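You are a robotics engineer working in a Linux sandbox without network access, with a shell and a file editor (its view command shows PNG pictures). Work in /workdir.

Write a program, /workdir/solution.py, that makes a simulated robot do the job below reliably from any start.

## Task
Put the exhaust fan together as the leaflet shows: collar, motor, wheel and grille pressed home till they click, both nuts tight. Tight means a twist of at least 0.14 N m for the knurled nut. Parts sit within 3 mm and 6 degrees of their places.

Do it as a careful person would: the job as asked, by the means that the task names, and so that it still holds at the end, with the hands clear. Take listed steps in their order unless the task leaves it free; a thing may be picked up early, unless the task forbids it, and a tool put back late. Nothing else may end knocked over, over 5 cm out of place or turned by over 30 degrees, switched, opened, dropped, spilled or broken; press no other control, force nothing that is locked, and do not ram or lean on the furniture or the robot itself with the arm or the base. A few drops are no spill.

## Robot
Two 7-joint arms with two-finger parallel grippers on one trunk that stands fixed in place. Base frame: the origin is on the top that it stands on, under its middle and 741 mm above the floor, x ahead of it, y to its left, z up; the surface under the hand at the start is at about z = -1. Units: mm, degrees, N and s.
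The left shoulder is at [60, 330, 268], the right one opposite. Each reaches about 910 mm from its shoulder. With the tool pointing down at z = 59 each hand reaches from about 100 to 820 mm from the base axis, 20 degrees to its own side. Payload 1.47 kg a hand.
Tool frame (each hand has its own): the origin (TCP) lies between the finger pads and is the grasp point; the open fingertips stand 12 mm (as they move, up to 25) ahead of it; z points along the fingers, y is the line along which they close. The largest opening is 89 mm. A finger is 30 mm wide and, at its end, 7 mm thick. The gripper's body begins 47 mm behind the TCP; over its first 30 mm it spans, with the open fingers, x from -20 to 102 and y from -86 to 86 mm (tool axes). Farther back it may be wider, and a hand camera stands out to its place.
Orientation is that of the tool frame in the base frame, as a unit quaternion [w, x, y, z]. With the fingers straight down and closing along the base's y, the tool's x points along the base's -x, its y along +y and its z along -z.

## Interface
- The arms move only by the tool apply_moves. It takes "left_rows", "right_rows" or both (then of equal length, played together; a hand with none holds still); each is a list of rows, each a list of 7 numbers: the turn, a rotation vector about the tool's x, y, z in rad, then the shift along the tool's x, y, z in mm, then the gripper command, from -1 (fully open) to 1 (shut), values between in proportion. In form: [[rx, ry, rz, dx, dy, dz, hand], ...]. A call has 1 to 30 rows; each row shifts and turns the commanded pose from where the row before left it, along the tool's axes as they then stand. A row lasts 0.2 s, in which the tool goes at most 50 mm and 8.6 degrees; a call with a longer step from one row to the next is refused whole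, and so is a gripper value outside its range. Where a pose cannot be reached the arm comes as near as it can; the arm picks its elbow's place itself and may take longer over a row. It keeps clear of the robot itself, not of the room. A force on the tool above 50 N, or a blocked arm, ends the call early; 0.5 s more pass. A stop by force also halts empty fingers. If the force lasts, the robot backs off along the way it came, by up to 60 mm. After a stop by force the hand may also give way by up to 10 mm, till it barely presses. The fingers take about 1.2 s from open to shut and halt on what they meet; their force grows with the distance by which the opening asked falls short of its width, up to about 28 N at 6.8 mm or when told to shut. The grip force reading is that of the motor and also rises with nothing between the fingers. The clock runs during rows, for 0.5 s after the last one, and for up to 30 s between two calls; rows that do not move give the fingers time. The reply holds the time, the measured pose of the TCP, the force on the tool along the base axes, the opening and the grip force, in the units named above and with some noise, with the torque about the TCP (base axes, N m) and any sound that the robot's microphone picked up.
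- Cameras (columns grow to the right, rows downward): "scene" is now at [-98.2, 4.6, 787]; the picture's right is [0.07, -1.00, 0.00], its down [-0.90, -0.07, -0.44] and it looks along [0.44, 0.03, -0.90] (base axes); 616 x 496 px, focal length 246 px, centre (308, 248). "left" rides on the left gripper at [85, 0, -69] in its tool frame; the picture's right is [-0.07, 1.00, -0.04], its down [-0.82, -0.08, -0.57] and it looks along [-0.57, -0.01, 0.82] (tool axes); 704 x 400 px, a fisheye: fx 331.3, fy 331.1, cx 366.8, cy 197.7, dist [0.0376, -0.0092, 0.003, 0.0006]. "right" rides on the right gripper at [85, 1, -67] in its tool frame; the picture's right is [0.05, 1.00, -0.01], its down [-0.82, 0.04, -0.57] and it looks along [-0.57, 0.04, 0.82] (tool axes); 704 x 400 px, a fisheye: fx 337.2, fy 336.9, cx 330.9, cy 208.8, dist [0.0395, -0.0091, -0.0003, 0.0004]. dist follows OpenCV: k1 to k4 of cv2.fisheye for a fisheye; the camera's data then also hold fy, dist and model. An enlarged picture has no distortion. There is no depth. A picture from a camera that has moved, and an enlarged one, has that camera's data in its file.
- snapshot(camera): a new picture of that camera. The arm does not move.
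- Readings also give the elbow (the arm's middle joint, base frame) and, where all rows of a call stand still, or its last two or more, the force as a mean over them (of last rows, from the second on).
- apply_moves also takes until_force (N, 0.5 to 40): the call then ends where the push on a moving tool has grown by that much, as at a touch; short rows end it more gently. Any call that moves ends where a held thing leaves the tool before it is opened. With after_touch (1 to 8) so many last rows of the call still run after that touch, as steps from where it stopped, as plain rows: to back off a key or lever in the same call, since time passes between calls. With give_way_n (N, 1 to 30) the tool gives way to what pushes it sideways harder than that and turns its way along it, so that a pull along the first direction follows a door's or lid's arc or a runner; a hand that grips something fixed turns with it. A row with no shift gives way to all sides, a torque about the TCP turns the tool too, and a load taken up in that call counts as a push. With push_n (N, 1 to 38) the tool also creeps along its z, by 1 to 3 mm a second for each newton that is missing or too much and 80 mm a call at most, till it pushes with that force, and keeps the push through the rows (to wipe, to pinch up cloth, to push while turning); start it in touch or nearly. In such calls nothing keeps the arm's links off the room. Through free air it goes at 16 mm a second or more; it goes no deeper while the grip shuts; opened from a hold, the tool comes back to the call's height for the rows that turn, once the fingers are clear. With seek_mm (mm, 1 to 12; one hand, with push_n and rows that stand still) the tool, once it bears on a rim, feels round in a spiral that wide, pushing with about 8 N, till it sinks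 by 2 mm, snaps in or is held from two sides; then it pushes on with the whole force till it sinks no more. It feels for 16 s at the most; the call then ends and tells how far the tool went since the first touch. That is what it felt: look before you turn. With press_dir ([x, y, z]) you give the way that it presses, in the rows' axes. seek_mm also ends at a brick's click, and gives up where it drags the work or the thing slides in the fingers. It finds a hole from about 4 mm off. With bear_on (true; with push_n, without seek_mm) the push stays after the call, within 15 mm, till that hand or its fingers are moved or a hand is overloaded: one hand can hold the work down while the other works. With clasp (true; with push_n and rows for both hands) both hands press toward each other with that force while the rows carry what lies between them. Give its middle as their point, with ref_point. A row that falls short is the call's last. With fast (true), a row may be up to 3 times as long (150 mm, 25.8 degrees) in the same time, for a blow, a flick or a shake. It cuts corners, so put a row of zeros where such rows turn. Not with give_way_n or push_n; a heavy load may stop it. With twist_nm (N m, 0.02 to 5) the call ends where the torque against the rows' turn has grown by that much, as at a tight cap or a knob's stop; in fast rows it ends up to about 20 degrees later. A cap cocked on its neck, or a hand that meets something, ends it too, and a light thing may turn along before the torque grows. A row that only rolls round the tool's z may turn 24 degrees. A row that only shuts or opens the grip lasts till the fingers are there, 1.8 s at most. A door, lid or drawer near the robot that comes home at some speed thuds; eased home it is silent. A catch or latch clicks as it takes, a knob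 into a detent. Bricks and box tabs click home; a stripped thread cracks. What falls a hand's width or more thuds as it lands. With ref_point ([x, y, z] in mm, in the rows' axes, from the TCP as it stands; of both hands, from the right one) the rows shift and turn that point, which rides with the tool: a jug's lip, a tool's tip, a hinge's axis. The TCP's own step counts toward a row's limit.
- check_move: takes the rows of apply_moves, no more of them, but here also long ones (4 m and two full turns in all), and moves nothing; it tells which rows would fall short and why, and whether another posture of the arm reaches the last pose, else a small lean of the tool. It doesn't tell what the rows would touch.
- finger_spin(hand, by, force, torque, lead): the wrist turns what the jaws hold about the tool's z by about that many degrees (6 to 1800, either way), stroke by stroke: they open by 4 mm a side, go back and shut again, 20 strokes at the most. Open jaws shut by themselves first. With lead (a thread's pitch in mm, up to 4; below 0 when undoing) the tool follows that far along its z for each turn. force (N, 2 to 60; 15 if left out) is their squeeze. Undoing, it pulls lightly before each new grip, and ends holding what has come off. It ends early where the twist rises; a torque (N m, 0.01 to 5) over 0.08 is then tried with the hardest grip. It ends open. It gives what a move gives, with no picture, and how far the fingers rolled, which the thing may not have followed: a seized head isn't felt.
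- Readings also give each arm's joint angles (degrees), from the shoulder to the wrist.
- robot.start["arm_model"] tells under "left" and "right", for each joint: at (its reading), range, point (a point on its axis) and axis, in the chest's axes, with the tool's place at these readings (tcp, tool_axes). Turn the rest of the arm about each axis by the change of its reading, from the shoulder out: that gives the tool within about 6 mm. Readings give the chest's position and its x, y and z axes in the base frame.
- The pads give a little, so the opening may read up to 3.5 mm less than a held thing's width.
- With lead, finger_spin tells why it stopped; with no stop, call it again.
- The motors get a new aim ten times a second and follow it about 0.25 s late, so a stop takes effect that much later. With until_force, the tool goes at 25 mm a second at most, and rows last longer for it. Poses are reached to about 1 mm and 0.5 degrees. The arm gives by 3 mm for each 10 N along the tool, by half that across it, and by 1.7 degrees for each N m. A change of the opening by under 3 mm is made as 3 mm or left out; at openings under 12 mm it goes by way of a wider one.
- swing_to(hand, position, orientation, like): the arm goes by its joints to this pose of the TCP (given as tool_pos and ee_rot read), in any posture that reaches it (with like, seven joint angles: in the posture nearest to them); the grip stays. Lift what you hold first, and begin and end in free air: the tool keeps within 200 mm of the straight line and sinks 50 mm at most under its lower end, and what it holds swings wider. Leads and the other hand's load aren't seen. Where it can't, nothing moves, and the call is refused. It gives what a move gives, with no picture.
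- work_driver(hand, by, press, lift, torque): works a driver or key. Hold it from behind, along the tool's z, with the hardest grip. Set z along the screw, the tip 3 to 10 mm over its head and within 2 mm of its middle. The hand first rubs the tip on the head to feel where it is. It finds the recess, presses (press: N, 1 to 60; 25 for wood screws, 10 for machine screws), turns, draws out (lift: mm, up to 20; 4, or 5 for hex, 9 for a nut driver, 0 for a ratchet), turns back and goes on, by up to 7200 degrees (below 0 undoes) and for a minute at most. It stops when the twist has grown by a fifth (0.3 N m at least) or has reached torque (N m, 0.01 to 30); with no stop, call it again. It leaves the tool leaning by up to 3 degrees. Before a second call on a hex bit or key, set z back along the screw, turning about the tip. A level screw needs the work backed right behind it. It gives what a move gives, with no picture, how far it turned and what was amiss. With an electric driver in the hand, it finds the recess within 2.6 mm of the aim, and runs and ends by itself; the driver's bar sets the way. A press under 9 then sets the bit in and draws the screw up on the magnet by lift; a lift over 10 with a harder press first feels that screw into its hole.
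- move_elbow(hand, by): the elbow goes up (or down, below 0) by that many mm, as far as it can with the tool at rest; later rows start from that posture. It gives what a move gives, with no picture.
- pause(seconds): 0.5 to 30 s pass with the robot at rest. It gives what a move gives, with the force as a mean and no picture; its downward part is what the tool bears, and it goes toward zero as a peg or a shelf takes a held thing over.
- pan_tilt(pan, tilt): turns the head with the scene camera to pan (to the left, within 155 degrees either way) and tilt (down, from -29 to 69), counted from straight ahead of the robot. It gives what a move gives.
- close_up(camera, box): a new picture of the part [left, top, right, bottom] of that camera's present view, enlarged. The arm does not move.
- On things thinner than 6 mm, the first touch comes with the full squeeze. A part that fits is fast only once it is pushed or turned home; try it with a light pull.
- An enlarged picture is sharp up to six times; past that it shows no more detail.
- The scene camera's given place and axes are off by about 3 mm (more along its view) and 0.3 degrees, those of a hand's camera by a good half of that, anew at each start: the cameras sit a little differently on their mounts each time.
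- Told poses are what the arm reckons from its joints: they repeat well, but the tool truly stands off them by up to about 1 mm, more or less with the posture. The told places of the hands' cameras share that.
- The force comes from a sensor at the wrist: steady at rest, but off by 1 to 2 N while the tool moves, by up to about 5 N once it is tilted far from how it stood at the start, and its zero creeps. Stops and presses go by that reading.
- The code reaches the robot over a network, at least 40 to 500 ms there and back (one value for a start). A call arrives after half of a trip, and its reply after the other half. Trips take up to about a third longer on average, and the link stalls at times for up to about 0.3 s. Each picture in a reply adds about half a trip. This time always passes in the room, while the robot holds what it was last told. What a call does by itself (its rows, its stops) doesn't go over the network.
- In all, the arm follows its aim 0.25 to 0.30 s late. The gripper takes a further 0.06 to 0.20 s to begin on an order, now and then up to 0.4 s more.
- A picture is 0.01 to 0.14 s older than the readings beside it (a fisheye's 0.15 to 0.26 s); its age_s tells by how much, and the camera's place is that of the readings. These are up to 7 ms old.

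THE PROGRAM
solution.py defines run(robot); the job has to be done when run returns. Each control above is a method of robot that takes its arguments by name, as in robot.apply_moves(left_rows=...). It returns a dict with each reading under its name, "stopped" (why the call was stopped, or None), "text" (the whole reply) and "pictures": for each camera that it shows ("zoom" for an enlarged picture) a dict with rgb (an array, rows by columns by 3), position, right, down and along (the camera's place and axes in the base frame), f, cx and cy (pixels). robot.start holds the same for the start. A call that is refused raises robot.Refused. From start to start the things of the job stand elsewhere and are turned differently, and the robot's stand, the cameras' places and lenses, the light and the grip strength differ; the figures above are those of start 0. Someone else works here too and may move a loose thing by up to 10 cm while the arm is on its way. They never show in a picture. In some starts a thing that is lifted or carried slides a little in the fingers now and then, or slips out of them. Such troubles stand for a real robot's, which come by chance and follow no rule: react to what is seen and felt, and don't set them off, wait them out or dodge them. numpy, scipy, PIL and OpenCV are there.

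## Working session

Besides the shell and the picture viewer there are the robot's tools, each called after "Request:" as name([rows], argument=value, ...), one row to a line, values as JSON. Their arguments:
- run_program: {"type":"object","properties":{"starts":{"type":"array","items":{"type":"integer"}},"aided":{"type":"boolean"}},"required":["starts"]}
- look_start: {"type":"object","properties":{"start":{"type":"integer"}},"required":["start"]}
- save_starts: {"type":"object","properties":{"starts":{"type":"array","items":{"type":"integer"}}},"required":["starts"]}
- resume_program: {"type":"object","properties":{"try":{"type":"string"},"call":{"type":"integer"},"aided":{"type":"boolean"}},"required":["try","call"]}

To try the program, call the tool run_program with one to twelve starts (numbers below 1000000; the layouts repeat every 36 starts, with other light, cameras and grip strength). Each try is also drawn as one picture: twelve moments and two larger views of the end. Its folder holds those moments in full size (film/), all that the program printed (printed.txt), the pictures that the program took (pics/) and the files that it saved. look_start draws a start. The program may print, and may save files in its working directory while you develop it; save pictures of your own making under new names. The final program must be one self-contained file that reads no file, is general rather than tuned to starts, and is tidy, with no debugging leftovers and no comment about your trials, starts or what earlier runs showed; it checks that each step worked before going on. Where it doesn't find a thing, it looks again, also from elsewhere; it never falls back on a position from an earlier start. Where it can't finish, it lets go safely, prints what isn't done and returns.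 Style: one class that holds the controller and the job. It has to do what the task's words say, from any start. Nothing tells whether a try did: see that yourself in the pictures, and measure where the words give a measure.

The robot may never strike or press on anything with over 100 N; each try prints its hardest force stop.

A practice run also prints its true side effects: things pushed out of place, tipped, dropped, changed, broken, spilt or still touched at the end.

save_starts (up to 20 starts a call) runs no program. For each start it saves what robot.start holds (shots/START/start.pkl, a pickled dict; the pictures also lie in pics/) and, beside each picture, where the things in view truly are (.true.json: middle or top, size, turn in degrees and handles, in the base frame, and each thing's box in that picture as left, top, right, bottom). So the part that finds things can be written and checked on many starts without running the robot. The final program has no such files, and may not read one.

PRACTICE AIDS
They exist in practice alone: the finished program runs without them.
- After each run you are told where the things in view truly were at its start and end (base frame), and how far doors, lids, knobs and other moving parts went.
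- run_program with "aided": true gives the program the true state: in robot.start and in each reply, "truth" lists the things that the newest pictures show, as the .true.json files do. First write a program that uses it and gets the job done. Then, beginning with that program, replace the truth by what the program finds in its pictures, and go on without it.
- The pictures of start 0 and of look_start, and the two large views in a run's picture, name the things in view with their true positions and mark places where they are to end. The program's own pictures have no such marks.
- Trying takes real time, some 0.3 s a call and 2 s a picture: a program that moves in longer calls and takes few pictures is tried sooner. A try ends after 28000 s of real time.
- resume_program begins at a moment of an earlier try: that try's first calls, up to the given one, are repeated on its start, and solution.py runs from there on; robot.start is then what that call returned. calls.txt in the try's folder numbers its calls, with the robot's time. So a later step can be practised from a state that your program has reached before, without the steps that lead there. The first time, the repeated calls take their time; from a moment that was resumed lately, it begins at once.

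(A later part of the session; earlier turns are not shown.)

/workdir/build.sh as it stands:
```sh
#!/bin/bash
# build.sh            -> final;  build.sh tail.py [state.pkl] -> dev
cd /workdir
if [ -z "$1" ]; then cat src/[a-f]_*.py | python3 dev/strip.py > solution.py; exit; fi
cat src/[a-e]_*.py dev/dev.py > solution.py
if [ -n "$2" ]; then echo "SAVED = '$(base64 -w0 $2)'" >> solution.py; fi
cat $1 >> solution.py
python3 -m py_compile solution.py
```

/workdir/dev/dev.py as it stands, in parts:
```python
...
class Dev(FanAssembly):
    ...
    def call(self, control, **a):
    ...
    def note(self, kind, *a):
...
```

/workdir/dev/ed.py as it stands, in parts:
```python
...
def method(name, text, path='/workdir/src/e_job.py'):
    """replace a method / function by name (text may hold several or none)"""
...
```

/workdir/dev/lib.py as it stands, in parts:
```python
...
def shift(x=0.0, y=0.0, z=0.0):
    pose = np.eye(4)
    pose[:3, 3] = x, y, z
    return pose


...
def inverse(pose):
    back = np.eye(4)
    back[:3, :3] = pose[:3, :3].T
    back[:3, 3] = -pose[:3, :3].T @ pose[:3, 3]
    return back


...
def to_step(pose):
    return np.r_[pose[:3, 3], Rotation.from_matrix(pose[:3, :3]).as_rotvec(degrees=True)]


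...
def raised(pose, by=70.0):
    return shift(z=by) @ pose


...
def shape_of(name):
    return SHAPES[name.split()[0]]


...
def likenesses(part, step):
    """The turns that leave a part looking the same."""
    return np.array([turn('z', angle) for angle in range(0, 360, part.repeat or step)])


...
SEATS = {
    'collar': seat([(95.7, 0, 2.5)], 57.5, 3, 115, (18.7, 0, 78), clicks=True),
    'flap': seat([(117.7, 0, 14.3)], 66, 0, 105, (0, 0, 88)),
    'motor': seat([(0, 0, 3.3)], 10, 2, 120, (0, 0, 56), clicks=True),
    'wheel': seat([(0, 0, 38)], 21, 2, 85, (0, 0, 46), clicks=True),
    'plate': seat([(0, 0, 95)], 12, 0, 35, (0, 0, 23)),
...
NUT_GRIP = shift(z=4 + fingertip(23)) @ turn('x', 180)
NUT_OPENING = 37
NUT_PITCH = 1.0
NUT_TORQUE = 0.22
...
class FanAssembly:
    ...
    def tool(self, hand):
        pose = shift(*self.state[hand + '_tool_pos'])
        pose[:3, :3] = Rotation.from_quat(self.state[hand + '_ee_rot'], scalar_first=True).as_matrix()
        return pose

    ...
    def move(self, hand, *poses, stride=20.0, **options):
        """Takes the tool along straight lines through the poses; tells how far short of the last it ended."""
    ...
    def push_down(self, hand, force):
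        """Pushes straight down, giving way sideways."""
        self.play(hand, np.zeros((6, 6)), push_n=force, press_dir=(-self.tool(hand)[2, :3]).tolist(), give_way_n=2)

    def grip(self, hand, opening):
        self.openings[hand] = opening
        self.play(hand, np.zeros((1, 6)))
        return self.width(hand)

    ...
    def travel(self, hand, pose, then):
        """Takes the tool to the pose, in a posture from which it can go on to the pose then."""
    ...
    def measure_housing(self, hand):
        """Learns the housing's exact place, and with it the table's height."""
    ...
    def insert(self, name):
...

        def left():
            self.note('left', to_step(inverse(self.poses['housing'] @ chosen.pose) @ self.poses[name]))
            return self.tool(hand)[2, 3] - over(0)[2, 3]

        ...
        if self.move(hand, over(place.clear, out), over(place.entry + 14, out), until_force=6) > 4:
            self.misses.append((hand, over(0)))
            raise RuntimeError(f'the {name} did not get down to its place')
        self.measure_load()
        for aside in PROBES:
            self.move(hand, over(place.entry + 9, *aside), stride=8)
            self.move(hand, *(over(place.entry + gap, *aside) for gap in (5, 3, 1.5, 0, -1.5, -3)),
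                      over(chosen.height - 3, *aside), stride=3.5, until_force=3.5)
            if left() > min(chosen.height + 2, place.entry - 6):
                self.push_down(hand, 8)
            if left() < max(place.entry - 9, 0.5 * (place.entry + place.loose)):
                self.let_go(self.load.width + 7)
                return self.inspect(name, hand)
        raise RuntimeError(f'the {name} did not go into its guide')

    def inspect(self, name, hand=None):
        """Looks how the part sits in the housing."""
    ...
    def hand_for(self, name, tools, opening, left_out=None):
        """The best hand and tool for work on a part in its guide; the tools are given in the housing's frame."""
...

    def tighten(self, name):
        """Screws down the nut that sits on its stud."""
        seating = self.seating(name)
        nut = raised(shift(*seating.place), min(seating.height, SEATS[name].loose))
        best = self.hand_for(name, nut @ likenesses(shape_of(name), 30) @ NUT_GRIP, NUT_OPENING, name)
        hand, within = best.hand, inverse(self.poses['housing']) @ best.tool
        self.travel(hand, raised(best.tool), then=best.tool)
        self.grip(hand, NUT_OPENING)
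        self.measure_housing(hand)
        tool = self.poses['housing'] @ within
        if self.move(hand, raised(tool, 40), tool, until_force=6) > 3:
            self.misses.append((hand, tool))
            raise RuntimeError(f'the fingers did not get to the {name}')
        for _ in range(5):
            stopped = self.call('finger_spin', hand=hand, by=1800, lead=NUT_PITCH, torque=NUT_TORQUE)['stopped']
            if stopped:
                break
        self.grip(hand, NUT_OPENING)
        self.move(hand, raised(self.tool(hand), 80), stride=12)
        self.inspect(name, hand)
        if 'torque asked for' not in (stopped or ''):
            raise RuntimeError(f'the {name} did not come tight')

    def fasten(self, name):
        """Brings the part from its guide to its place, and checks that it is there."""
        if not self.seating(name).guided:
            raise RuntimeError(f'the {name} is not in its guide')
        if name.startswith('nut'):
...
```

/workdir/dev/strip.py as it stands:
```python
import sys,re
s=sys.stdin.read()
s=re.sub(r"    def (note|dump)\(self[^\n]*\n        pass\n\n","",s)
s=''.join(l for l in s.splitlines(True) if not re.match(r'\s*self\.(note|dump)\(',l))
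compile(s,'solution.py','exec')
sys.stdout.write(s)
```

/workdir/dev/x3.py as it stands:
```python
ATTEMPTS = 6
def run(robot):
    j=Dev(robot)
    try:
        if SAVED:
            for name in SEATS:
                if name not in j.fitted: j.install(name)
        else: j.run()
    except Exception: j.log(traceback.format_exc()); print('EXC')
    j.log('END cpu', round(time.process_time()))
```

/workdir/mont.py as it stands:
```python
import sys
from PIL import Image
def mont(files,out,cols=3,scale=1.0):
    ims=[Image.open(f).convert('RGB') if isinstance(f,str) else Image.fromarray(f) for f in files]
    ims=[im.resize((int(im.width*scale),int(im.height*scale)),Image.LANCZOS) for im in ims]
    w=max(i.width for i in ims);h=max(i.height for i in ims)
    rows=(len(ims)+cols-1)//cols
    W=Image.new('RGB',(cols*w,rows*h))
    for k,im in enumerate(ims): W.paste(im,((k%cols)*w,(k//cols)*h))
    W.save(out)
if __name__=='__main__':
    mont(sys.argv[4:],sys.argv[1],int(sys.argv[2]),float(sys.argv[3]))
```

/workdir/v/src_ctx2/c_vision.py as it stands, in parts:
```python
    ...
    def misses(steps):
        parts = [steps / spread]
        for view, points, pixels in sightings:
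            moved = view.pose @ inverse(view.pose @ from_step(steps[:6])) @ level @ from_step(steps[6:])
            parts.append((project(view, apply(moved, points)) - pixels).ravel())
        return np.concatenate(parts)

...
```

Request:
run_program(starts=[52,62,63,64,65,66,67,68])

```text
start 52: the program ran to its end; ended at 1066 s after 418 calls; force stops 0; side effects: none; picture: runs/032_start52/film.png
truly, at the start (base frame, mm): fan housing middle [289.0, 308.0, 51.0], turned -6.0 degrees; damper flap middle [183.0, -182.0, 49.0], turned -144.0 degrees; inlet plate middle [416.0, -181.0, 9.0], turned 8.0 degrees; duct collar middle [170.0, -42.0, 31.0], turned -151.0 degrees; fan motor middle [476.0, 327.0, 25.0], turned -96.0 degrees; blower wheel middle [66.0, 507.0, 20.0], turned -112.0 degrees; knurled nut middle [308.0, 8.0, 6.0], turned 15.0 degrees; knurled nut middle [255.0, 142.0, 6.0], turned 35.0 degrees; fan grille middle [478.0, 552.0, 25.0], turned -95.0 degrees; leaflet middle [673.0, 176.0, 130.0], turned -92.0 degrees
truly, at the end (base frame, mm): fan housing middle [325.0, 308.0, 51.0], turned -8.0 degrees; damper flap middle [437.0, 292.0, 56.0], turned 172.0 degrees; inlet plate middle [322.0, 309.0, 104.0], turned -8.0 degrees; duct collar middle [449.0, 291.0, 50.0], turned -8.0 degrees; fan motor middle [321.0, 309.0, 29.0], turned -149.0 degrees; blower wheel middle [321.0, 309.0, 58.0], turned 180.0 degrees; knurled nut middle [242.0, 320.0, 103.0], turned -64.0 degrees; knurled nut middle [399.0, 298.0, 103.0], turned 105.0 degrees; fan grille middle [321.0, 309.0, 114.0], turned -8.0 degrees
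The fan is assembled.

start 62: the program ran to its end; ended at 987 s after 379 calls; force stops 0; side effects: none; picture: runs/032_start62/film.png
truly, at the start (base frame, mm): fan housing middle [412.0, -60.0, 49.0], turned -79.0 degrees; damper flap middle [185.0, -433.0, 47.0], turned -102.0 degrees; inlet plate middle [460.0, -367.0, 7.0], turned 80.0 degrees; duct collar middle [175.0, 189.0, 29.0], turned 25.0 degrees; fan motor middle [235.0, 64.0, 23.0], turned 98.0 degrees; blower wheel middle [274.0, -305.0, 18.0], turned 87.0 degrees; knurled nut middle [-4.0, -176.0, 4.0], turned 173.0 degrees; knurled nut middle [246.0, -119.0, 4.0], turned 120.0 degrees; fan grille middle [399.0, 203.0, 23.0], turned -80.0 degrees; leaflet middle [670.0, -32.0, 128.0], turned -86.0 degrees; slotted block middle [185.0, -434.0, 13.0], turned -102.0 degrees
truly, at the end (base frame, mm): fan housing middle [413.0, -60.0, 49.0], turned -79.0 degrees; damper flap middle [435.0, -171.0, 54.0], turned -79.0 degrees; inlet plate middle [412.0, -55.0, 102.0], turned 100.0 degrees; duct collar middle [436.0, -183.0, 48.0], turned -79.0 degrees; fan motor middle [412.0, -56.0, 27.0], turned 37.0 degrees; blower wheel middle [412.0, -56.0, 56.0], turned 98.0 degrees; knurled nut middle [397.0, 22.0, 101.0], turned -135.0 degrees; fan grille middle [412.0, -56.0, 113.0], turned -169.0 degrees
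The fan is assembled.

start 63: the program ran to its end; ended at 1071 s after 418 calls; force stops 0; side effects: none; picture: runs/032_start63/film.png
truly, at the start (base frame, mm): fan housing middle [401.0, 145.0, 49.0], turned 14.0 degrees; damper flap middle [207.0, -312.0, 48.0], turned -86.0 degrees; inlet plate middle [466.0, -293.0, 7.0], turned 107.0 degrees; duct collar middle [118.0, -192.0, 30.0], turned 163.0 degrees; fan motor middle [106.0, 175.0, 24.0], turned -129.0 degrees; blower wheel middle [249.0, 482.0, 19.0], turned -135.0 degrees; knurled nut middle [264.0, -164.0, 4.0], turned -129.0 degrees; knurled nut middle [206.0, 71.0, 4.0], turned -33.0 degrees; fan grille middle [510.0, 458.0, 24.0], turned -4.0 degrees; leaflet middle [693.0, 70.0, 128.0], turned -90.0 degrees; slotted block middle [207.0, -313.0, 14.0], turned -86.0 degrees
truly, at the end (base frame, mm): fan housing middle [401.0, 147.0, 49.0], turned 13.0 degrees; damper flap middle [511.0, 173.0, 55.0], turned -167.0 degrees; inlet plate middle [397.0, 145.0, 102.0], turned -167.0 degrees; duct collar middle [523.0, 175.0, 49.0], turned 13.0 degrees; blower wheel middle [397.0, 146.0, 57.0], turned 102.0 degrees; knurled nut middle [320.0, 128.0, 101.0], turned -93.0 degrees; knurled nut middle [473.0, 164.0, 101.0], turned 0.0 degrees; fan grille middle [397.0, 146.0, 113.0], turned -77.0 degrees
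Trying again, as the collar is no longer where it was.
The fan is assembled.

start 64: the program ran to its end; ended at 1175 s after 436 calls; force stops 0; side effects: none; picture: runs/032_start64/film.png
truly, at the start (base frame, mm): fan housing middle [308.0, 39.0, 47.0], turned -101.0 degrees; damper flap middle [179.0, -393.0, 45.0], turned -103.0 degrees; inlet plate middle [456.0, -399.0, 5.0], turned 13.0 degrees; duct collar middle [304.0, 404.0, 27.0], turned -48.0 degrees; fan motor middle [115.0, 114.0, 21.0], turned -60.0 degrees; blower wheel middle [493.0, -62.0, 16.0], turned 74.0 degrees; knurled nut middle [18.0, -100.0, 2.0], turned -149.0 degrees; knurled nut middle [236.0, -104.0, 2.0], turned 117.0 degrees; fan grille middle [550.0, 334.0, 21.0], turned -98.0 degrees; leaflet middle [672.0, -38.0, 126.0], turned -94.0 degrees; slotted block middle [179.0, -394.0, 11.0], turned -103.0 degrees
truly, at the end (base frame, mm): fan housing middle [307.0, 39.0, 47.0], turned -101.0 degrees; damper flap middle [287.0, -71.0, 52.0], turned -101.0 degrees; inlet plate middle [307.0, 44.0, 100.0], turned 80.0 degrees; duct collar middle [284.0, -84.0, 46.0], turned -101.0 degrees; fan motor middle [308.0, 43.0, 25.0], turned -26.0 degrees; blower wheel middle [308.0, 43.0, 54.0], turned 79.0 degrees; knurled nut middle [323.0, 121.0, 99.0], turned -6.0 degrees; knurled nut middle [294.0, -34.0, 99.0], turned -146.0 degrees; fan grille middle [308.0, 43.0, 110.0], turned -100.0 degrees
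Trying again, as the nut 1 was not between the fingers.
The fan is assembled.

start 65: the program ran to its end; ended at 892 s after 401 calls; force stops 0; side effects: none; picture: runs/032_start65/film.png
truly, at the start (base frame, mm): fan housing middle [540.0, 9.0, 49.0], turned -85.0 degrees; damper flap middle [128.0, 112.0, 48.0], turned -155.0 degrees; inlet plate middle [287.0, -119.0, 7.0], turned 178.0 degrees; duct collar middle [447.0, 294.0, 30.0], turned -76.0 degrees; fan motor middle [581.0, 250.0, 24.0], turned 76.0 degrees; blower wheel middle [813.0, 274.0, 19.0], turned 124.0 degrees; knurled nut middle [258.0, 84.0, 4.0], turned 27.0 degrees; knurled nut middle [372.0, 235.0, 4.0], turned -122.0 degrees; fan grille middle [811.0, -22.0, 24.0], turned 93.0 degrees; leaflet middle [574.0, -325.0, 128.0], turned -177.0 degrees
truly, at the end (base frame, mm): fan housing middle [540.0, 10.0, 49.0], turned -86.0 degrees; damper flap middle [549.0, -102.0, 55.0], turned -86.0 degrees; inlet plate middle [540.0, 13.0, 102.0], turned -86.0 degrees; duct collar middle [550.0, -115.0, 49.0], turned -85.0 degrees; fan motor middle [540.0, 14.0, 28.0], turned 5.0 degrees; blower wheel middle [540.0, 14.0, 57.0], turned 141.0 degrees; knurled nut middle [534.0, 93.0, 101.0], turned 25.0 degrees; knurled nut middle [546.0, -65.0, 101.0], turned 171.0 degrees; fan grille middle [540.0, 14.0, 113.0], turned 94.0 degrees
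Trying again, as the wheel was not between the fingers.
The fan is assembled.

start 66: the program ran to its end; ended at 1104 s after 462 calls; force stops 0; side effects: none; picture: runs/032_start66/film.png
truly, at the start (base frame, mm): fan housing middle [389.0, 53.0, 45.0], turned -118.0 degrees; damper flap middle [229.0, -201.0, 43.0], turned -51.0 degrees; inlet plate middle [477.0, -253.0, 3.0], turned 152.0 degrees; duct collar middle [323.0, 512.0, 25.0], turned -146.0 degrees; fan motor middle [283.0, 316.0, 19.0], turned -87.0 degrees; blower wheel middle [47.0, -161.0, 14.0], turned 14.0 degrees; knurled nut middle [123.0, -63.0, 0.0], turned -26.0 degrees; knurled nut middle [200.0, 87.0, 0.0], turned 131.0 degrees; fan grille middle [463.0, 330.0, 19.0], turned 174.0 degrees; slotted block middle [230.0, -202.0, 9.0], turned -51.0 degrees; leaflet middle [695.0, 79.0, 124.0], turned -93.0 degrees
truly, at the end (base frame, mm): fan housing middle [387.0, 51.0, 45.0], turned -118.0 degrees; damper flap middle [334.0, -49.0, 51.0], turned -118.0 degrees; inlet plate middle [390.0, 55.0, 98.0], turned 62.0 degrees; duct collar middle [328.0, -59.0, 45.0], turned -118.0 degrees; fan motor middle [389.0, 55.0, 24.0], turned -147.0 degrees; blower wheel middle [389.0, 55.0, 53.0], turned -75.0 degrees; knurled nut middle [352.0, -15.0, 97.0], turned -60.0 degrees; knurled nut middle [426.0, 124.0, 97.0], turned 32.0 degrees; fan grille middle [389.0, 55.0, 109.0], turned 152.0 degrees
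Trying again, as the collar slipped out of the fingers.
Trying again, as the nut 1 did not come tight.
The fan is assembled.

start 67: the program ran to its end; ended at 1078 s after 449 calls; force stops 0; side effects: none; picture: runs/032_start67/film.png
truly, at the start (base frame, mm): fan housing middle [540.0, -25.0, 46.0], turned -164.0 degrees; damper flap middle [183.0, 185.0, 44.0], turned -178.0 degrees; inlet plate middle [182.0, -97.0, 4.0], turned -110.0 degrees; duct collar middle [288.0, 88.0, 26.0], turned 102.0 degrees; fan motor middle [686.0, 201.0, 20.0], turned 131.0 degrees; blower wheel middle [819.0, 166.0, 15.0], turned -166.0 degrees; knurled nut middle [606.0, 228.0, 1.0], turned -136.0 degrees; knurled nut middle [262.0, 253.0, 1.0], turned 133.0 degrees; fan grille middle [911.0, -163.0, 20.0], turned -91.0 degrees; leaflet middle [533.0, -346.0, 125.0], turned 177.0 degrees; slotted block middle [181.0, 185.0, 10.0], turned -178.0 degrees
truly, at the end (base frame, mm): fan housing middle [538.0, -22.0, 46.0], turned -163.0 degrees; damper flap middle [430.0, -55.0, 51.0], turned -163.0 degrees; inlet plate middle [542.0, -20.0, 99.0], turned -163.0 degrees; duct collar middle [418.0, -58.0, 45.0], turned -163.0 degrees; fan motor middle [542.0, -21.0, 24.0], turned -107.0 degrees; blower wheel middle [542.0, -21.0, 53.0], turned -164.0 degrees; knurled nut middle [617.0, 2.0, 98.0], turned -144.0 degrees; knurled nut middle [466.0, -43.0, 98.0], turned 105.0 degrees; fan grille middle [542.0, -21.0, 109.0], turned 17.0 degrees
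Trying again, as the motor was not between the fingers.
Trying again, as the wheel did not go into its guide.
The fan is assembled.

start 68: the program ran to its end; ended at 1243 s after 495 calls; force stops 0; side effects: none; picture: runs/032_start68/film.png
truly, at the start (base frame, mm): fan housing middle [369.0, 127.0, 51.0], turned -93.0 degrees; damper flap middle [190.0, -275.0, 49.0], turned -122.0 degrees; inlet plate middle [412.0, -167.0, 9.0], turned -94.0 degrees; duct collar middle [149.0, 500.0, 31.0], turned 147.0 degrees; fan motor middle [104.0, 202.0, 25.0], turned -132.0 degrees; blower wheel middle [187.0, -73.0, 20.0], turned 1.0 degrees; knurled nut middle [226.0, 374.0, 6.0], turned -30.0 degrees; knurled nut middle [207.0, 193.0, 6.0], turned -102.0 degrees; fan grille middle [453.0, 490.0, 25.0], turned -159.0 degrees; leaflet middle [649.0, 79.0, 130.0], turned -97.0 degrees
truly, at the end (base frame, mm): fan housing middle [368.0, 128.0, 51.0], turned -93.0 degrees; damper flap middle [361.0, 14.0, 56.0], turned -93.0 degrees; inlet plate middle [368.0, 132.0, 104.0], turned -93.0 degrees; duct collar middle [361.0, 2.0, 50.0], turned -93.0 degrees; fan motor middle [368.0, 132.0, 29.0], turned -17.0 degrees; blower wheel middle [368.0, 132.0, 58.0], turned 45.0 degrees; knurled nut middle [373.0, 211.0, 103.0], turned -15.0 degrees; knurled nut middle [364.0, 53.0, 103.0], turned 77.0 degrees; fan grille middle [368.0, 132.0, 114.0], turned 177.0 degrees
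Trying again, as the plate slipped out of the fingers.
Trying again, as the nut 2 slipped out of the fingers.
Trying again, as the nut 2 lies another way round.
The fan is assembled.
```

```bash
cd /workdir; ls runs/032_start66 | grep -v "^o0\|^state"; ./lg 032_start66 250 | grep -v search | sed -n '/nut 1_0/,/nut 2_0/p' | grep -v "housing\|load" | sed "s/{'by.*0.22}//"; ./lg 032_start67 130 | grep -v search | sed -n '/wheel_0/,/plate_0/p' | grep -v "apply" | head -48 | awk 'NR<10 || NR>28'
```

```text
calls.txt
film
film.png
log.txt
pics
printed.txt
solution.py
== state 294 nut 1_0
 PLAN nut 1 right 23 (12, np.int64(4)) 2.6 False
 measure nut 1 0.87/1.00 [200.47 87.63 -8.29] d [ 4.39 2.21 0. -0. -0. -0.01] o048_nut1.jpg
322 602.6 apply r [426.8,124.1,124.6] F[0.0,-0.3,-0.1] w22.9/27.9 {'until_force': 3.5} TOUCH
 left [ 0.16 0.33 8.41 -0.02 0.19 0.13]
323 604.6 apply r [426.9,123.7,122.5] F[-1.34,-2.39,5.99] w22.9/28.1 {'push_n': 8, 'give_way_n': 2}
 left [ 0. 0.09 6.31 0.06 -0.12 0.29]
 measure nut 1 0.87/1.00 [426.6 123.84 95.42] d [ 0.29 0.26 0.14 -0.14 0.1 -0.28] o053_nut1.jpg
335 684.3 finge r [427.0,124.1,128.1] F[-0.02,-0.13,-0.05] w34.9/0.0  fingers rolled: 1100.0 strokes: 7
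336 735.7 finge r [427.7,125.3,131.9] F[-0.36,-0.05,0.63] w0.0/22.5  fingers rolled: 540.0 strokes: 4 stopped: the grip shut on nothing
 measure nut 1 0.87/0.98 [427.11 123.79 91.25] d [ 0.2 -0.46 -4.17 -0.01 0.05 -0.07] o056_nut1.jpg
 TROUBLE the nut 1 did not come tight
 cpu 113
== state 342 nut 1_1
 measure nut 1 0.87/1.00 [426.78 123.85 90.68] d [-0.1 0.32 -0.57 0.05 -0. -0.24] o058_nut1.jpg
361 804.1 finge l [425.9,123.5,117.3] F[0.05,0.23,0.09] w34.4/0.1  fingers rolled: 520.0 strokes: 5 stopped: the twist at the wrist rose to the torque asked for
 measure nut 1 0.86/0.80 [425.69 123.72 88.78] d [-0.62 0.91 -1.9 -0.1 0.1 0.2 ] o061_nut1.jpg
 REL nut 1 0 [-0.65 0.89 -0.22 -0.11 -0.04 0. ]
== state 367 nut 2_0
== state 172 wheel_0
 PLAN wheel left 24 (6, np.int64(0)) 2.6 False
 measure wheel 0.79/0.87 [819.75 165.73 -7.84] d [-1.57 -7.2 -0. -0.02 0.01 -0.12] o029_wheel.jpg
 load wheel 0.78/0.76 [543.73 -23.73 115.34] d [-0. -0.38 0.09 -0.1 0.17 -0.01] o030_wheel.jpg
 measure housing 0.80/0.37 [544.71 -24.21 -7.51] d [-0.5 0.45 0.28 0. -0.01 0.06] o031_housing.jpg
 load wheel 0.78/0.75 [544.31 -25.08 65.58] d [ 0.04 0.07 0.14 -0.06 -0.04 0. ] o032_wheel.jpg
 left [-0.33 0.18 18.9 0.12 0.05 -0.06]
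 left [ 1.07 0.03 13.3 0.24 0.06 -0.08]
 left [ 0.46 0.57 19.78 -0.16 -0.35 0.1 ]
 left [ 2.59 -0.11 20. -0.06 -0.09 0.19]
 left [ 3.52 -1.32 14.99 -0.13 -0.35 0.33]
 left [-1.57 -1.28 22.08 -0.2 -0.22 -0.14]
 left [-1.68 -1.2 22.08 -0.1 -0.1 -0.15]
 TROUBLE the wheel did not go into its guide
 cpu 76
== state 235 wheel_1
 load wheel 0.78/0.75 [545.85 -25.37 115.76] d [-1.14 0.22 0.06 0.05 1.54 0.01] o033_wheel.jpg
 measure housing 0.79/0.37 [543.44 -22.34 -7.52] d [ 0.71 -2.15 -0.01 0. -0. 0.22] o034_housing.jpg
 load wheel 0.78/0.74 [542.67 -22.1 65.26] d [-0. -0.05 0.31 0.02 -0.02 -0. ] o035_wheel.jpg
 left [ 0.26 0.33 1.69 -0.18 -0.11 -0.2 ]
 measure housing 0.81/0.55 [543.37 -22.17 -7.36] d [ 0.02 -0.18 0.17 -0. -0.02 -0.04] o036_housing.jpg
 measure wheel 0.84/0.89 [543.31 -22.32 31.73] d [-0.23 -0.42 -0.44 -0.04 0.03 0.16] o037_wheel.jpg
 measure housing 0.78/0.70 [543.66 -21.85 -7.56] d [-0.37 -0.22 -0.2 -0.01 0.02 -0.01] o038_housing.jpg
 measure housing 0.79/0.68 [543.32 -21.93 -7.5 ] d [ 0.35 -0.02 0.06 -0.02 -0. -0.02] o039_housing.jpg
 measure wheel 0.81/0.98 [543.09 -21.96 30.5 ] d [ 0.44 0.12 0.56 -0.17 -0.06 -0.02] o040_wheel.jpg
 REL wheel -0.5 [ 0.14 -0.04 -0.01 -0.15 -0.04 -0. ]
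== state 273 plate_0
```

```bash
cd /workdir && python3 - <<'E'
from dev.ed import *
sub(J,"""            if left() > min(chosen.height + 2, place.entry - 6):
                self.push_down(hand, 8)
            if left() < max(place.entry - 9, 0.5 * (place.entry + place.loose)):""","""            before = np.inf
            while min(chosen.height + 2, place.entry - 6) < left() < before - 1.5:
                before = left()
                self.push_down(hand, 8)
            self.note('left', to_step(inverse(self.poses['housing'] @ chosen.pose) @ self.poses[name]))
            if left() < max(place.entry - 6, 0.5 * (place.entry + place.loose)):""")
sub(J,"""        def left():
            self.note('left', to_step(inverse(self.poses['housing'] @ chosen.pose) @ self.poses[name]))
""","""        def left():
""")
method('tighten','''
    def tighten(self, name):
        """Screws down the nut that sits on its stud."""
        seating = self.seating(name)
        height = min(seating.height, SEATS[name].loose)
        best = self.hand_for(name, raised(shift(*seating.place), height) @ likenesses(shape_of(name), 30) @ NUT_GRIP,
                             NUT_OPENING, name)
        hand, home = best.hand, inverse(self.poses['housing']) @ raised(best.tool, -height)
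        self.travel(hand, raised(best.tool), then=best.tool)
        self.grip(hand, NUT_OPENING)
        self.measure_housing(hand)
        home, stopped = self.poses['housing'] @ home, None
        if self.move(hand, raised(home, 45), raised(home, height), until_force=6) > 3:
            self.misses.append((hand, home))
            raise RuntimeError(f'the fingers did not get to the {name}')
        for _ in range(10):
            reply = self.call('finger_spin', hand=hand, by=600, lead=NUT_PITCH, torque=NUT_TORQUE)
            if stopped := reply['stopped']:
                break
            height = max(height - NUT_PITCH * reply['fingers rolled'] / 360, 0)
            self.move(hand, shift(*raised(home, height)[:3, 3] - self.tool(hand)[:3, 3]) @ self.tool(hand), until_force=6)
        self.grip(hand, NUT_OPENING)
        self.move(hand, raised(self.tool(hand), 80), stride=12)
        self.inspect(name, hand)
        if 'torque asked for' not in (stopped or ''):
            raise RuntimeError(f'the {name} did not come tight')
''')
E
python3 - <<'E'
import pickle,glob
from dev.offline import *
print(open('runs/032_start66/calls.txt').read().split('\n')[334][:300])
E
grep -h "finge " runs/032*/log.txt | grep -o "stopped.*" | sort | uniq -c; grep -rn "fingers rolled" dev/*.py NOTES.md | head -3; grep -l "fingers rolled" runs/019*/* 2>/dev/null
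```

```text
335 684.3 s finger_spin
      1 stopped: the grip shut on nothing
     16 stopped: the twist at the wrist rose to the torque asked for
dev/lib.py:1939:            height = max(height - NUT_PITCH * reply['fingers rolled'] / 360, 0)
runs/019_start20/log.txt
```

```bash
cd /workdir && python3 - <<'E'
from dev.ed import *
sub(J,"""        for _ in range(10):
            reply = self.call('finger_spin', hand=hand, by=600, lead=NUT_PITCH, torque=NUT_TORQUE)
            if stopped := reply['stopped']:
                break
            height = max(height - NUT_PITCH * reply['fingers rolled'] / 360, 0)
""","""        for _ in range(8):
            if stopped := self.call('finger_spin', hand=hand, by=720, lead=NUT_PITCH, torque=NUT_TORQUE)['stopped']:
                break
            height = max(height - 2 * NUT_PITCH, 0)
""")
E
./build.sh dev/x3.py
```

```text
(no output)
```

Request:
run_program(starts=[14,50,86,69,70,58])

```text
start 14: the program ran to its end; ended at 421 s after 230 calls; force stops 0; side effects: none; picture: runs/033_start14/film.png
truly, at the start (base frame, mm): fan housing middle [-306.0, 85.0, 51.0], turned -14.0 degrees; damper flap middle [-117.0, 548.0, 50.0], turned 104.0 degrees; inlet plate middle [-360.0, 549.0, 9.0], turned 18.0 degrees; duct collar middle [-8.0, 458.0, 32.0], turned 165.0 degrees; fan motor middle [17.0, 228.0, 26.0], turned 56.0 degrees; blower wheel middle [-114.0, -155.0, 21.0], turned 169.0 degrees; knurled nut middle [-158.0, 184.0, 6.0], turned 125.0 degrees; knurled nut middle [-108.0, 297.0, 6.0], turned -116.0 degrees; fan grille middle [-427.0, -161.0, 26.0], turned 12.0 degrees
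truly, at the end (base frame, mm): fan housing middle [-306.0, 85.0, 51.0], turned -14.0 degrees; damper flap middle [-197.0, 59.0, 57.0], turned 166.0 degrees; inlet plate middle [-360.0, 549.0, 9.0], turned 18.0 degrees; duct collar middle [-184.0, 56.0, 51.0], turned -14.0 degrees; fan motor middle [-310.0, 86.0, 30.0], turned -107.0 degrees; blower wheel middle [-114.0, -155.0, 21.0], turned 169.0 degrees; knurled nut middle [-158.0, 184.0, 6.0], turned 125.0 degrees; knurled nut middle [-108.0, 297.0, 6.0], turned -116.0 degrees; fan grille middle [-427.0, -161.0, 26.0], turned 12.0 degrees; leaflet middle [-566.0, 182.0, 130.0], turned 94.0 degrees
Trying again, as there is no free way for the left arm.
Trying again, as there is no free way for the left arm.
Trying again, as there is no free way for the left arm.
Trying again, as there is no free way for the left arm.
Trying again, as there is no free way for the left arm.
Trying again, as there is no free way for the left arm.
Trying again, as there is no free way for the left arm.
Stopped, as the wheel could not be fitted. Not done: wheel, plate, nut 1, nut 2, grille.

start 50: the program ran to its end; ended at 1012 s after 423 calls; force stops 0; side effects: none; picture: runs/033_start50/film.png
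truly, at the start (base frame, mm): fan housing middle [-306.0, 85.0, 50.0], turned -14.0 degrees; damper flap middle [-116.0, 548.0, 49.0], turned 104.0 degrees; inlet plate middle [-360.0, 549.0, 8.0], turned 18.0 degrees; duct collar middle [-8.0, 458.0, 31.0], turned 164.0 degrees; fan motor middle [17.0, 228.0, 25.0], turned 56.0 degrees; blower wheel middle [-114.0, -154.0, 20.0], turned 169.0 degrees; knurled nut middle [-158.0, 184.0, 5.0], turned 125.0 degrees; knurled nut middle [-108.0, 297.0, 5.0], turned -117.0 degrees; fan grille middle [-427.0, -161.0, 25.0], turned 12.0 degrees
truly, at the end (base frame, mm): fan housing middle [-306.0, 86.0, 50.0], turned -14.0 degrees; damper flap middle [-196.0, 59.0, 56.0], turned 166.0 degrees; inlet plate middle [-380.0, 580.0, 8.0], turned -60.0 degrees; duct collar middle [-184.0, 56.0, 50.0], turned -14.0 degrees; fan motor middle [-310.0, 87.0, 29.0], turned -167.0 degrees; blower wheel middle [-310.0, 87.0, 58.0], turned 136.0 degrees; knurled nut middle [-158.0, 184.0, 5.0], turned 125.0 degrees; knurled nut middle [-108.0, 297.0, 5.0], turned -117.0 degrees; fan grille middle [-427.0, -161.0, 25.0], turned 12.0 degrees
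Trying again, as there is no free way for the left arm.
Trying again, as there is no free way for the right arm.
Trying again, as there is no free way for the right arm.
Trying again, as there is no free way for the left arm.
Trying again, as the wheel slipped out of the fingers.
Trying again, as there is no free way for the left arm.
Trying again, as the plate was not between the fingers.
Trying again, as there is no free way for the left arm.
Trying again, as the plate slipped out of the fingers.
Trying again, as there is no free way for the left arm.
Trying again, as there is no free way for the left arm.
Trying again, as there is no free way for the left arm.
Stopped, as the plate could not be fitted. Not done: plate, nut 1, nut 2, grille.

start 86: the program ran to its end; ended at 540 s after 297 calls; force stops 0; side effects: none; picture: runs/033_start86/film.png
truly, at the start (base frame, mm): fan housing middle [-306.0, 85.0, 53.0], turned -14.0 degrees; damper flap middle [-116.0, 548.0, 51.0], turned 104.0 degrees; inlet plate middle [-360.0, 549.0, 11.0], turned 18.0 degrees; duct collar middle [-8.0, 458.0, 33.0], turned 164.0 degrees; fan motor middle [17.0, 228.0, 27.0], turned 56.0 degrees; blower wheel middle [-114.0, -154.0, 22.0], turned 169.0 degrees; knurled nut middle [-158.0, 184.0, 8.0], turned 125.0 degrees; knurled nut middle [-108.0, 297.0, 8.0], turned -117.0 degrees; fan grille middle [-427.0, -161.0, 27.0], turned 12.0 degrees
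truly, at the end (base frame, mm): fan housing middle [-306.0, 85.0, 53.0], turned -14.0 degrees; damper flap middle [-197.0, 59.0, 59.0], turned 166.0 degrees; inlet plate middle [-360.0, 549.0, 11.0], turned 18.0 degrees; duct collar middle [-184.0, 56.0, 53.0], turned -14.0 degrees; fan motor middle [-310.0, 86.0, 32.0], turned -105.0 degrees; blower wheel middle [-114.0, -154.0, 22.0], turned 169.0 degrees; knurled nut middle [-158.0, 184.0, 8.0], turned 125.0 degrees; knurled nut middle [-108.0, 297.0, 8.0], turned -117.0 degrees; fan grille middle [-427.0, -161.0, 27.0], turned 12.0 degrees; leaflet middle [-566.0, 182.0, 132.0], turned 94.0 degrees
Trying again, as there is no free way for the left arm.
Trying again, as the collar was not between the fingers.
Trying again, as there is no free way for the left arm.
Trying again, as there is no free way for the left arm.
Trying again, as there is no free way for the left arm.
Trying again, as there is no free way for the left arm.
Trying again, as there is no free way for the left arm.
Trying again, as there is no free way for the left arm.
Stopped, as the wheel could not be fitted. Not done: wheel, plate, nut 1, nut 2, grille.

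start 69: the program ran to its end; ended at 1119 s after 499 calls; force stops 0; side effects: none; picture: runs/033_start69/film.png
truly, at the start (base frame, mm): fan housing middle [278.0, 209.0, 48.0], turned -4.0 degrees; damper flap middle [281.0, -247.0, 46.0], turned -104.0 degrees; inlet plate middle [477.0, -228.0, 6.0], turned 118.0 degrees; duct collar middle [127.0, -39.0, 28.0], turned -85.0 degrees; fan motor middle [474.0, 172.0, 22.0], turned -55.0 degrees; blower wheel middle [100.0, 522.0, 17.0], turned 143.0 degrees; knurled nut middle [499.0, 102.0, 3.0], turned 137.0 degrees; knurled nut middle [26.0, 239.0, 3.0], turned 168.0 degrees; fan grille middle [405.0, 496.0, 22.0], turned -83.0 degrees; slotted block middle [280.0, -248.0, 12.0], turned -104.0 degrees; leaflet middle [657.0, 173.0, 127.0], turned -89.0 degrees
truly, at the end (base frame, mm): fan housing middle [277.0, 166.0, 48.0], turned -4.0 degrees; damper flap middle [389.0, 158.0, 53.0], turned 175.0 degrees; inlet plate middle [273.0, 166.0, 101.0], turned 175.0 degrees; duct collar middle [402.0, 157.0, 47.0], turned -4.0 degrees; fan motor middle [273.0, 166.0, 26.0], turned -44.0 degrees; blower wheel middle [273.0, 166.0, 55.0], turned -33.0 degrees; knurled nut middle [352.0, 160.0, 100.0], turned 127.0 degrees; fan grille middle [273.0, 166.0, 111.0], turned 175.0 degrees
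Trying again, as the plate lay where no hand could get at it.
Trying again, as the plate lay where no hand could get at it.
Trying again, as the plate lay where no hand could get at it.
Trying again, as the plate lay where no hand could get at it.
The fan is assembled.

start 70: the program ran to its end; ended at 966 s after 426 calls; force stops 0; side effects: exhaust fan leaflet on the floor; picture: runs/033_start70/film.png
truly, at the start (base frame, mm): fan housing middle [525.0, 120.0, 46.0], turned -126.0 degrees; damper flap middle [102.0, 146.0, 44.0], turned -175.0 degrees; inlet plate middle [256.0, -14.0, 4.0], turned -11.0 degrees; duct collar middle [852.0, 50.0, 26.0], turned 77.0 degrees; fan motor middle [598.0, -139.0, 20.0], turned -17.0 degrees; blower wheel middle [469.0, -119.0, 15.0], turned -34.0 degrees; knurled nut middle [310.0, 140.0, 1.0], turned -137.0 degrees; knurled nut middle [110.0, -105.0, 1.0], turned 38.0 degrees; fan grille middle [822.0, -171.0, 20.0], turned -119.0 degrees; leaflet middle [437.0, -370.0, 125.0], turned 175.0 degrees; slotted block middle [101.0, 146.0, 10.0], turned -175.0 degrees
truly, at the end (base frame, mm): fan housing middle [473.0, 44.0, 46.0], turned -127.0 degrees; damper flap middle [407.0, -46.0, 51.0], turned -126.0 degrees; inlet plate middle [475.0, 48.0, 99.0], turned 53.0 degrees; duct collar middle [398.0, -56.0, 45.0], turned -126.0 degrees; fan motor middle [476.0, 48.0, 24.0], turned -8.0 degrees; blower wheel middle [476.0, 48.0, 53.0], turned -25.0 degrees; knurled nut middle [523.0, 111.0, 98.0], turned 104.0 degrees; knurled nut middle [428.0, -16.0, 98.0], turned 27.0 degrees; fan grille middle [476.0, 48.0, 109.0], turned -36.0 degrees
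Trying again, as the grille was not between the fingers.
The fan is assembled.

start 58: the program ran to its end; ended at 1044 s after 414 calls; force stops 0; side effects: none; picture: runs/033_start58/film.png
truly, at the start (base frame, mm): fan housing middle [369.0, 119.0, 49.0], turned -74.0 degrees; damper flap middle [138.0, 6.0, 48.0], turned -139.0 degrees; inlet plate middle [282.0, -133.0, 7.0], turned -96.0 degrees; duct collar middle [580.0, 34.0, 30.0], turned 34.0 degrees; fan motor middle [720.0, 183.0, 24.0], turned -110.0 degrees; blower wheel middle [830.0, 88.0, 19.0], turned 19.0 degrees; knurled nut middle [677.0, 26.0, 4.0], turned -73.0 degrees; knurled nut middle [161.0, 179.0, 4.0], turned 125.0 degrees; fan grille middle [822.0, -145.0, 24.0], turned -15.0 degrees; leaflet middle [501.0, -378.0, 128.0], turned 173.0 degrees; slotted block middle [137.0, 5.0, 14.0], turned -139.0 degrees
truly, at the end (base frame, mm): fan housing middle [367.0, 121.0, 49.0], turned -75.0 degrees; damper flap middle [396.0, 11.0, 55.0], turned -76.0 degrees; inlet plate middle [366.0, 124.0, 102.0], turned -75.0 degrees; duct collar middle [400.0, 0.0, 49.0], turned -75.0 degrees; fan motor middle [366.0, 125.0, 28.0], turned -155.0 degrees; blower wheel middle [366.0, 125.0, 57.0], turned -70.0 degrees; knurled nut middle [345.0, 201.0, 101.0], turned -90.0 degrees; knurled nut middle [386.0, 48.0, 101.0], turned -118.0 degrees; fan grille middle [366.0, 125.0, 113.0], turned 15.0 degrees
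The fan is assembled.
```

```bash
cd /workdir; grep -n "leaflet\|== state" runs/033_start70/log.txt | cut -c1-80 | head -24; ls runs/033_start70/film | tr '\n' ' '; python3 mont.py v/a.png 3 0.8 runs/033_start70/pics/000_scene.png $(ls runs/033_start70/pics/*scene.png | sed -n 2p) $(ls runs/033_start70/film/* | sed -n 3p)
```

```text
7:== state 8 collar_0
11:   search leaflet 0.46/1.00 [605.35 366.06  -3.19] d  
12:   search leaflet 0.48/1.00 [541.41 372.37  -3.19] d  
13:   search leaflet 0.46/1.00 [670.38 359.82  -3.13] d  
14:   search leaflet 0.46/1.00 [472.19 379.05  -3.13] d  
15:   search leaflet 0.10/0.44 [-72.98 220.6   -3.  ] d  
16:   search leaflet 0.11/0.36 [-135.89  140.48   -3.  ] d  
17:   search leaflet 0.15/0.29 [-123.51   23.93   -3.  ] d  
18:   search leaflet 0.18/0.66 [501.05 370.69  -3.  ] d  
19:   search leaflet 0.41/0.86 [ 411.75 -270.01   -2.92] d  
20:   search leaflet 0.41/0.99 [ 344.09 -264.17   -2.93] d  
21:   search leaflet 0.24/0.99 [ 321.63 -311.61   -2.99] d  
22:   search leaflet 0.25/0.85 [ 406.54 -318.34   -3.01] d  
96:== state 83 flap_0
119:== state 114 motor_0
154:== state 160 wheel_0
191:== state 208 plate_0
231:== state 260 nut 1_0
269:== state 309 nut 2_0
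312:== state 363 grille_0
324:== state 378 grille_1
00_0s.png 01_26s.png 02_89s.png 03_115s.png 04_147s.png 05_185s.png 06_256s.png 07_318s.png 08_399s.png 09_528s.png 10_855s.png 11_966s.png 
```

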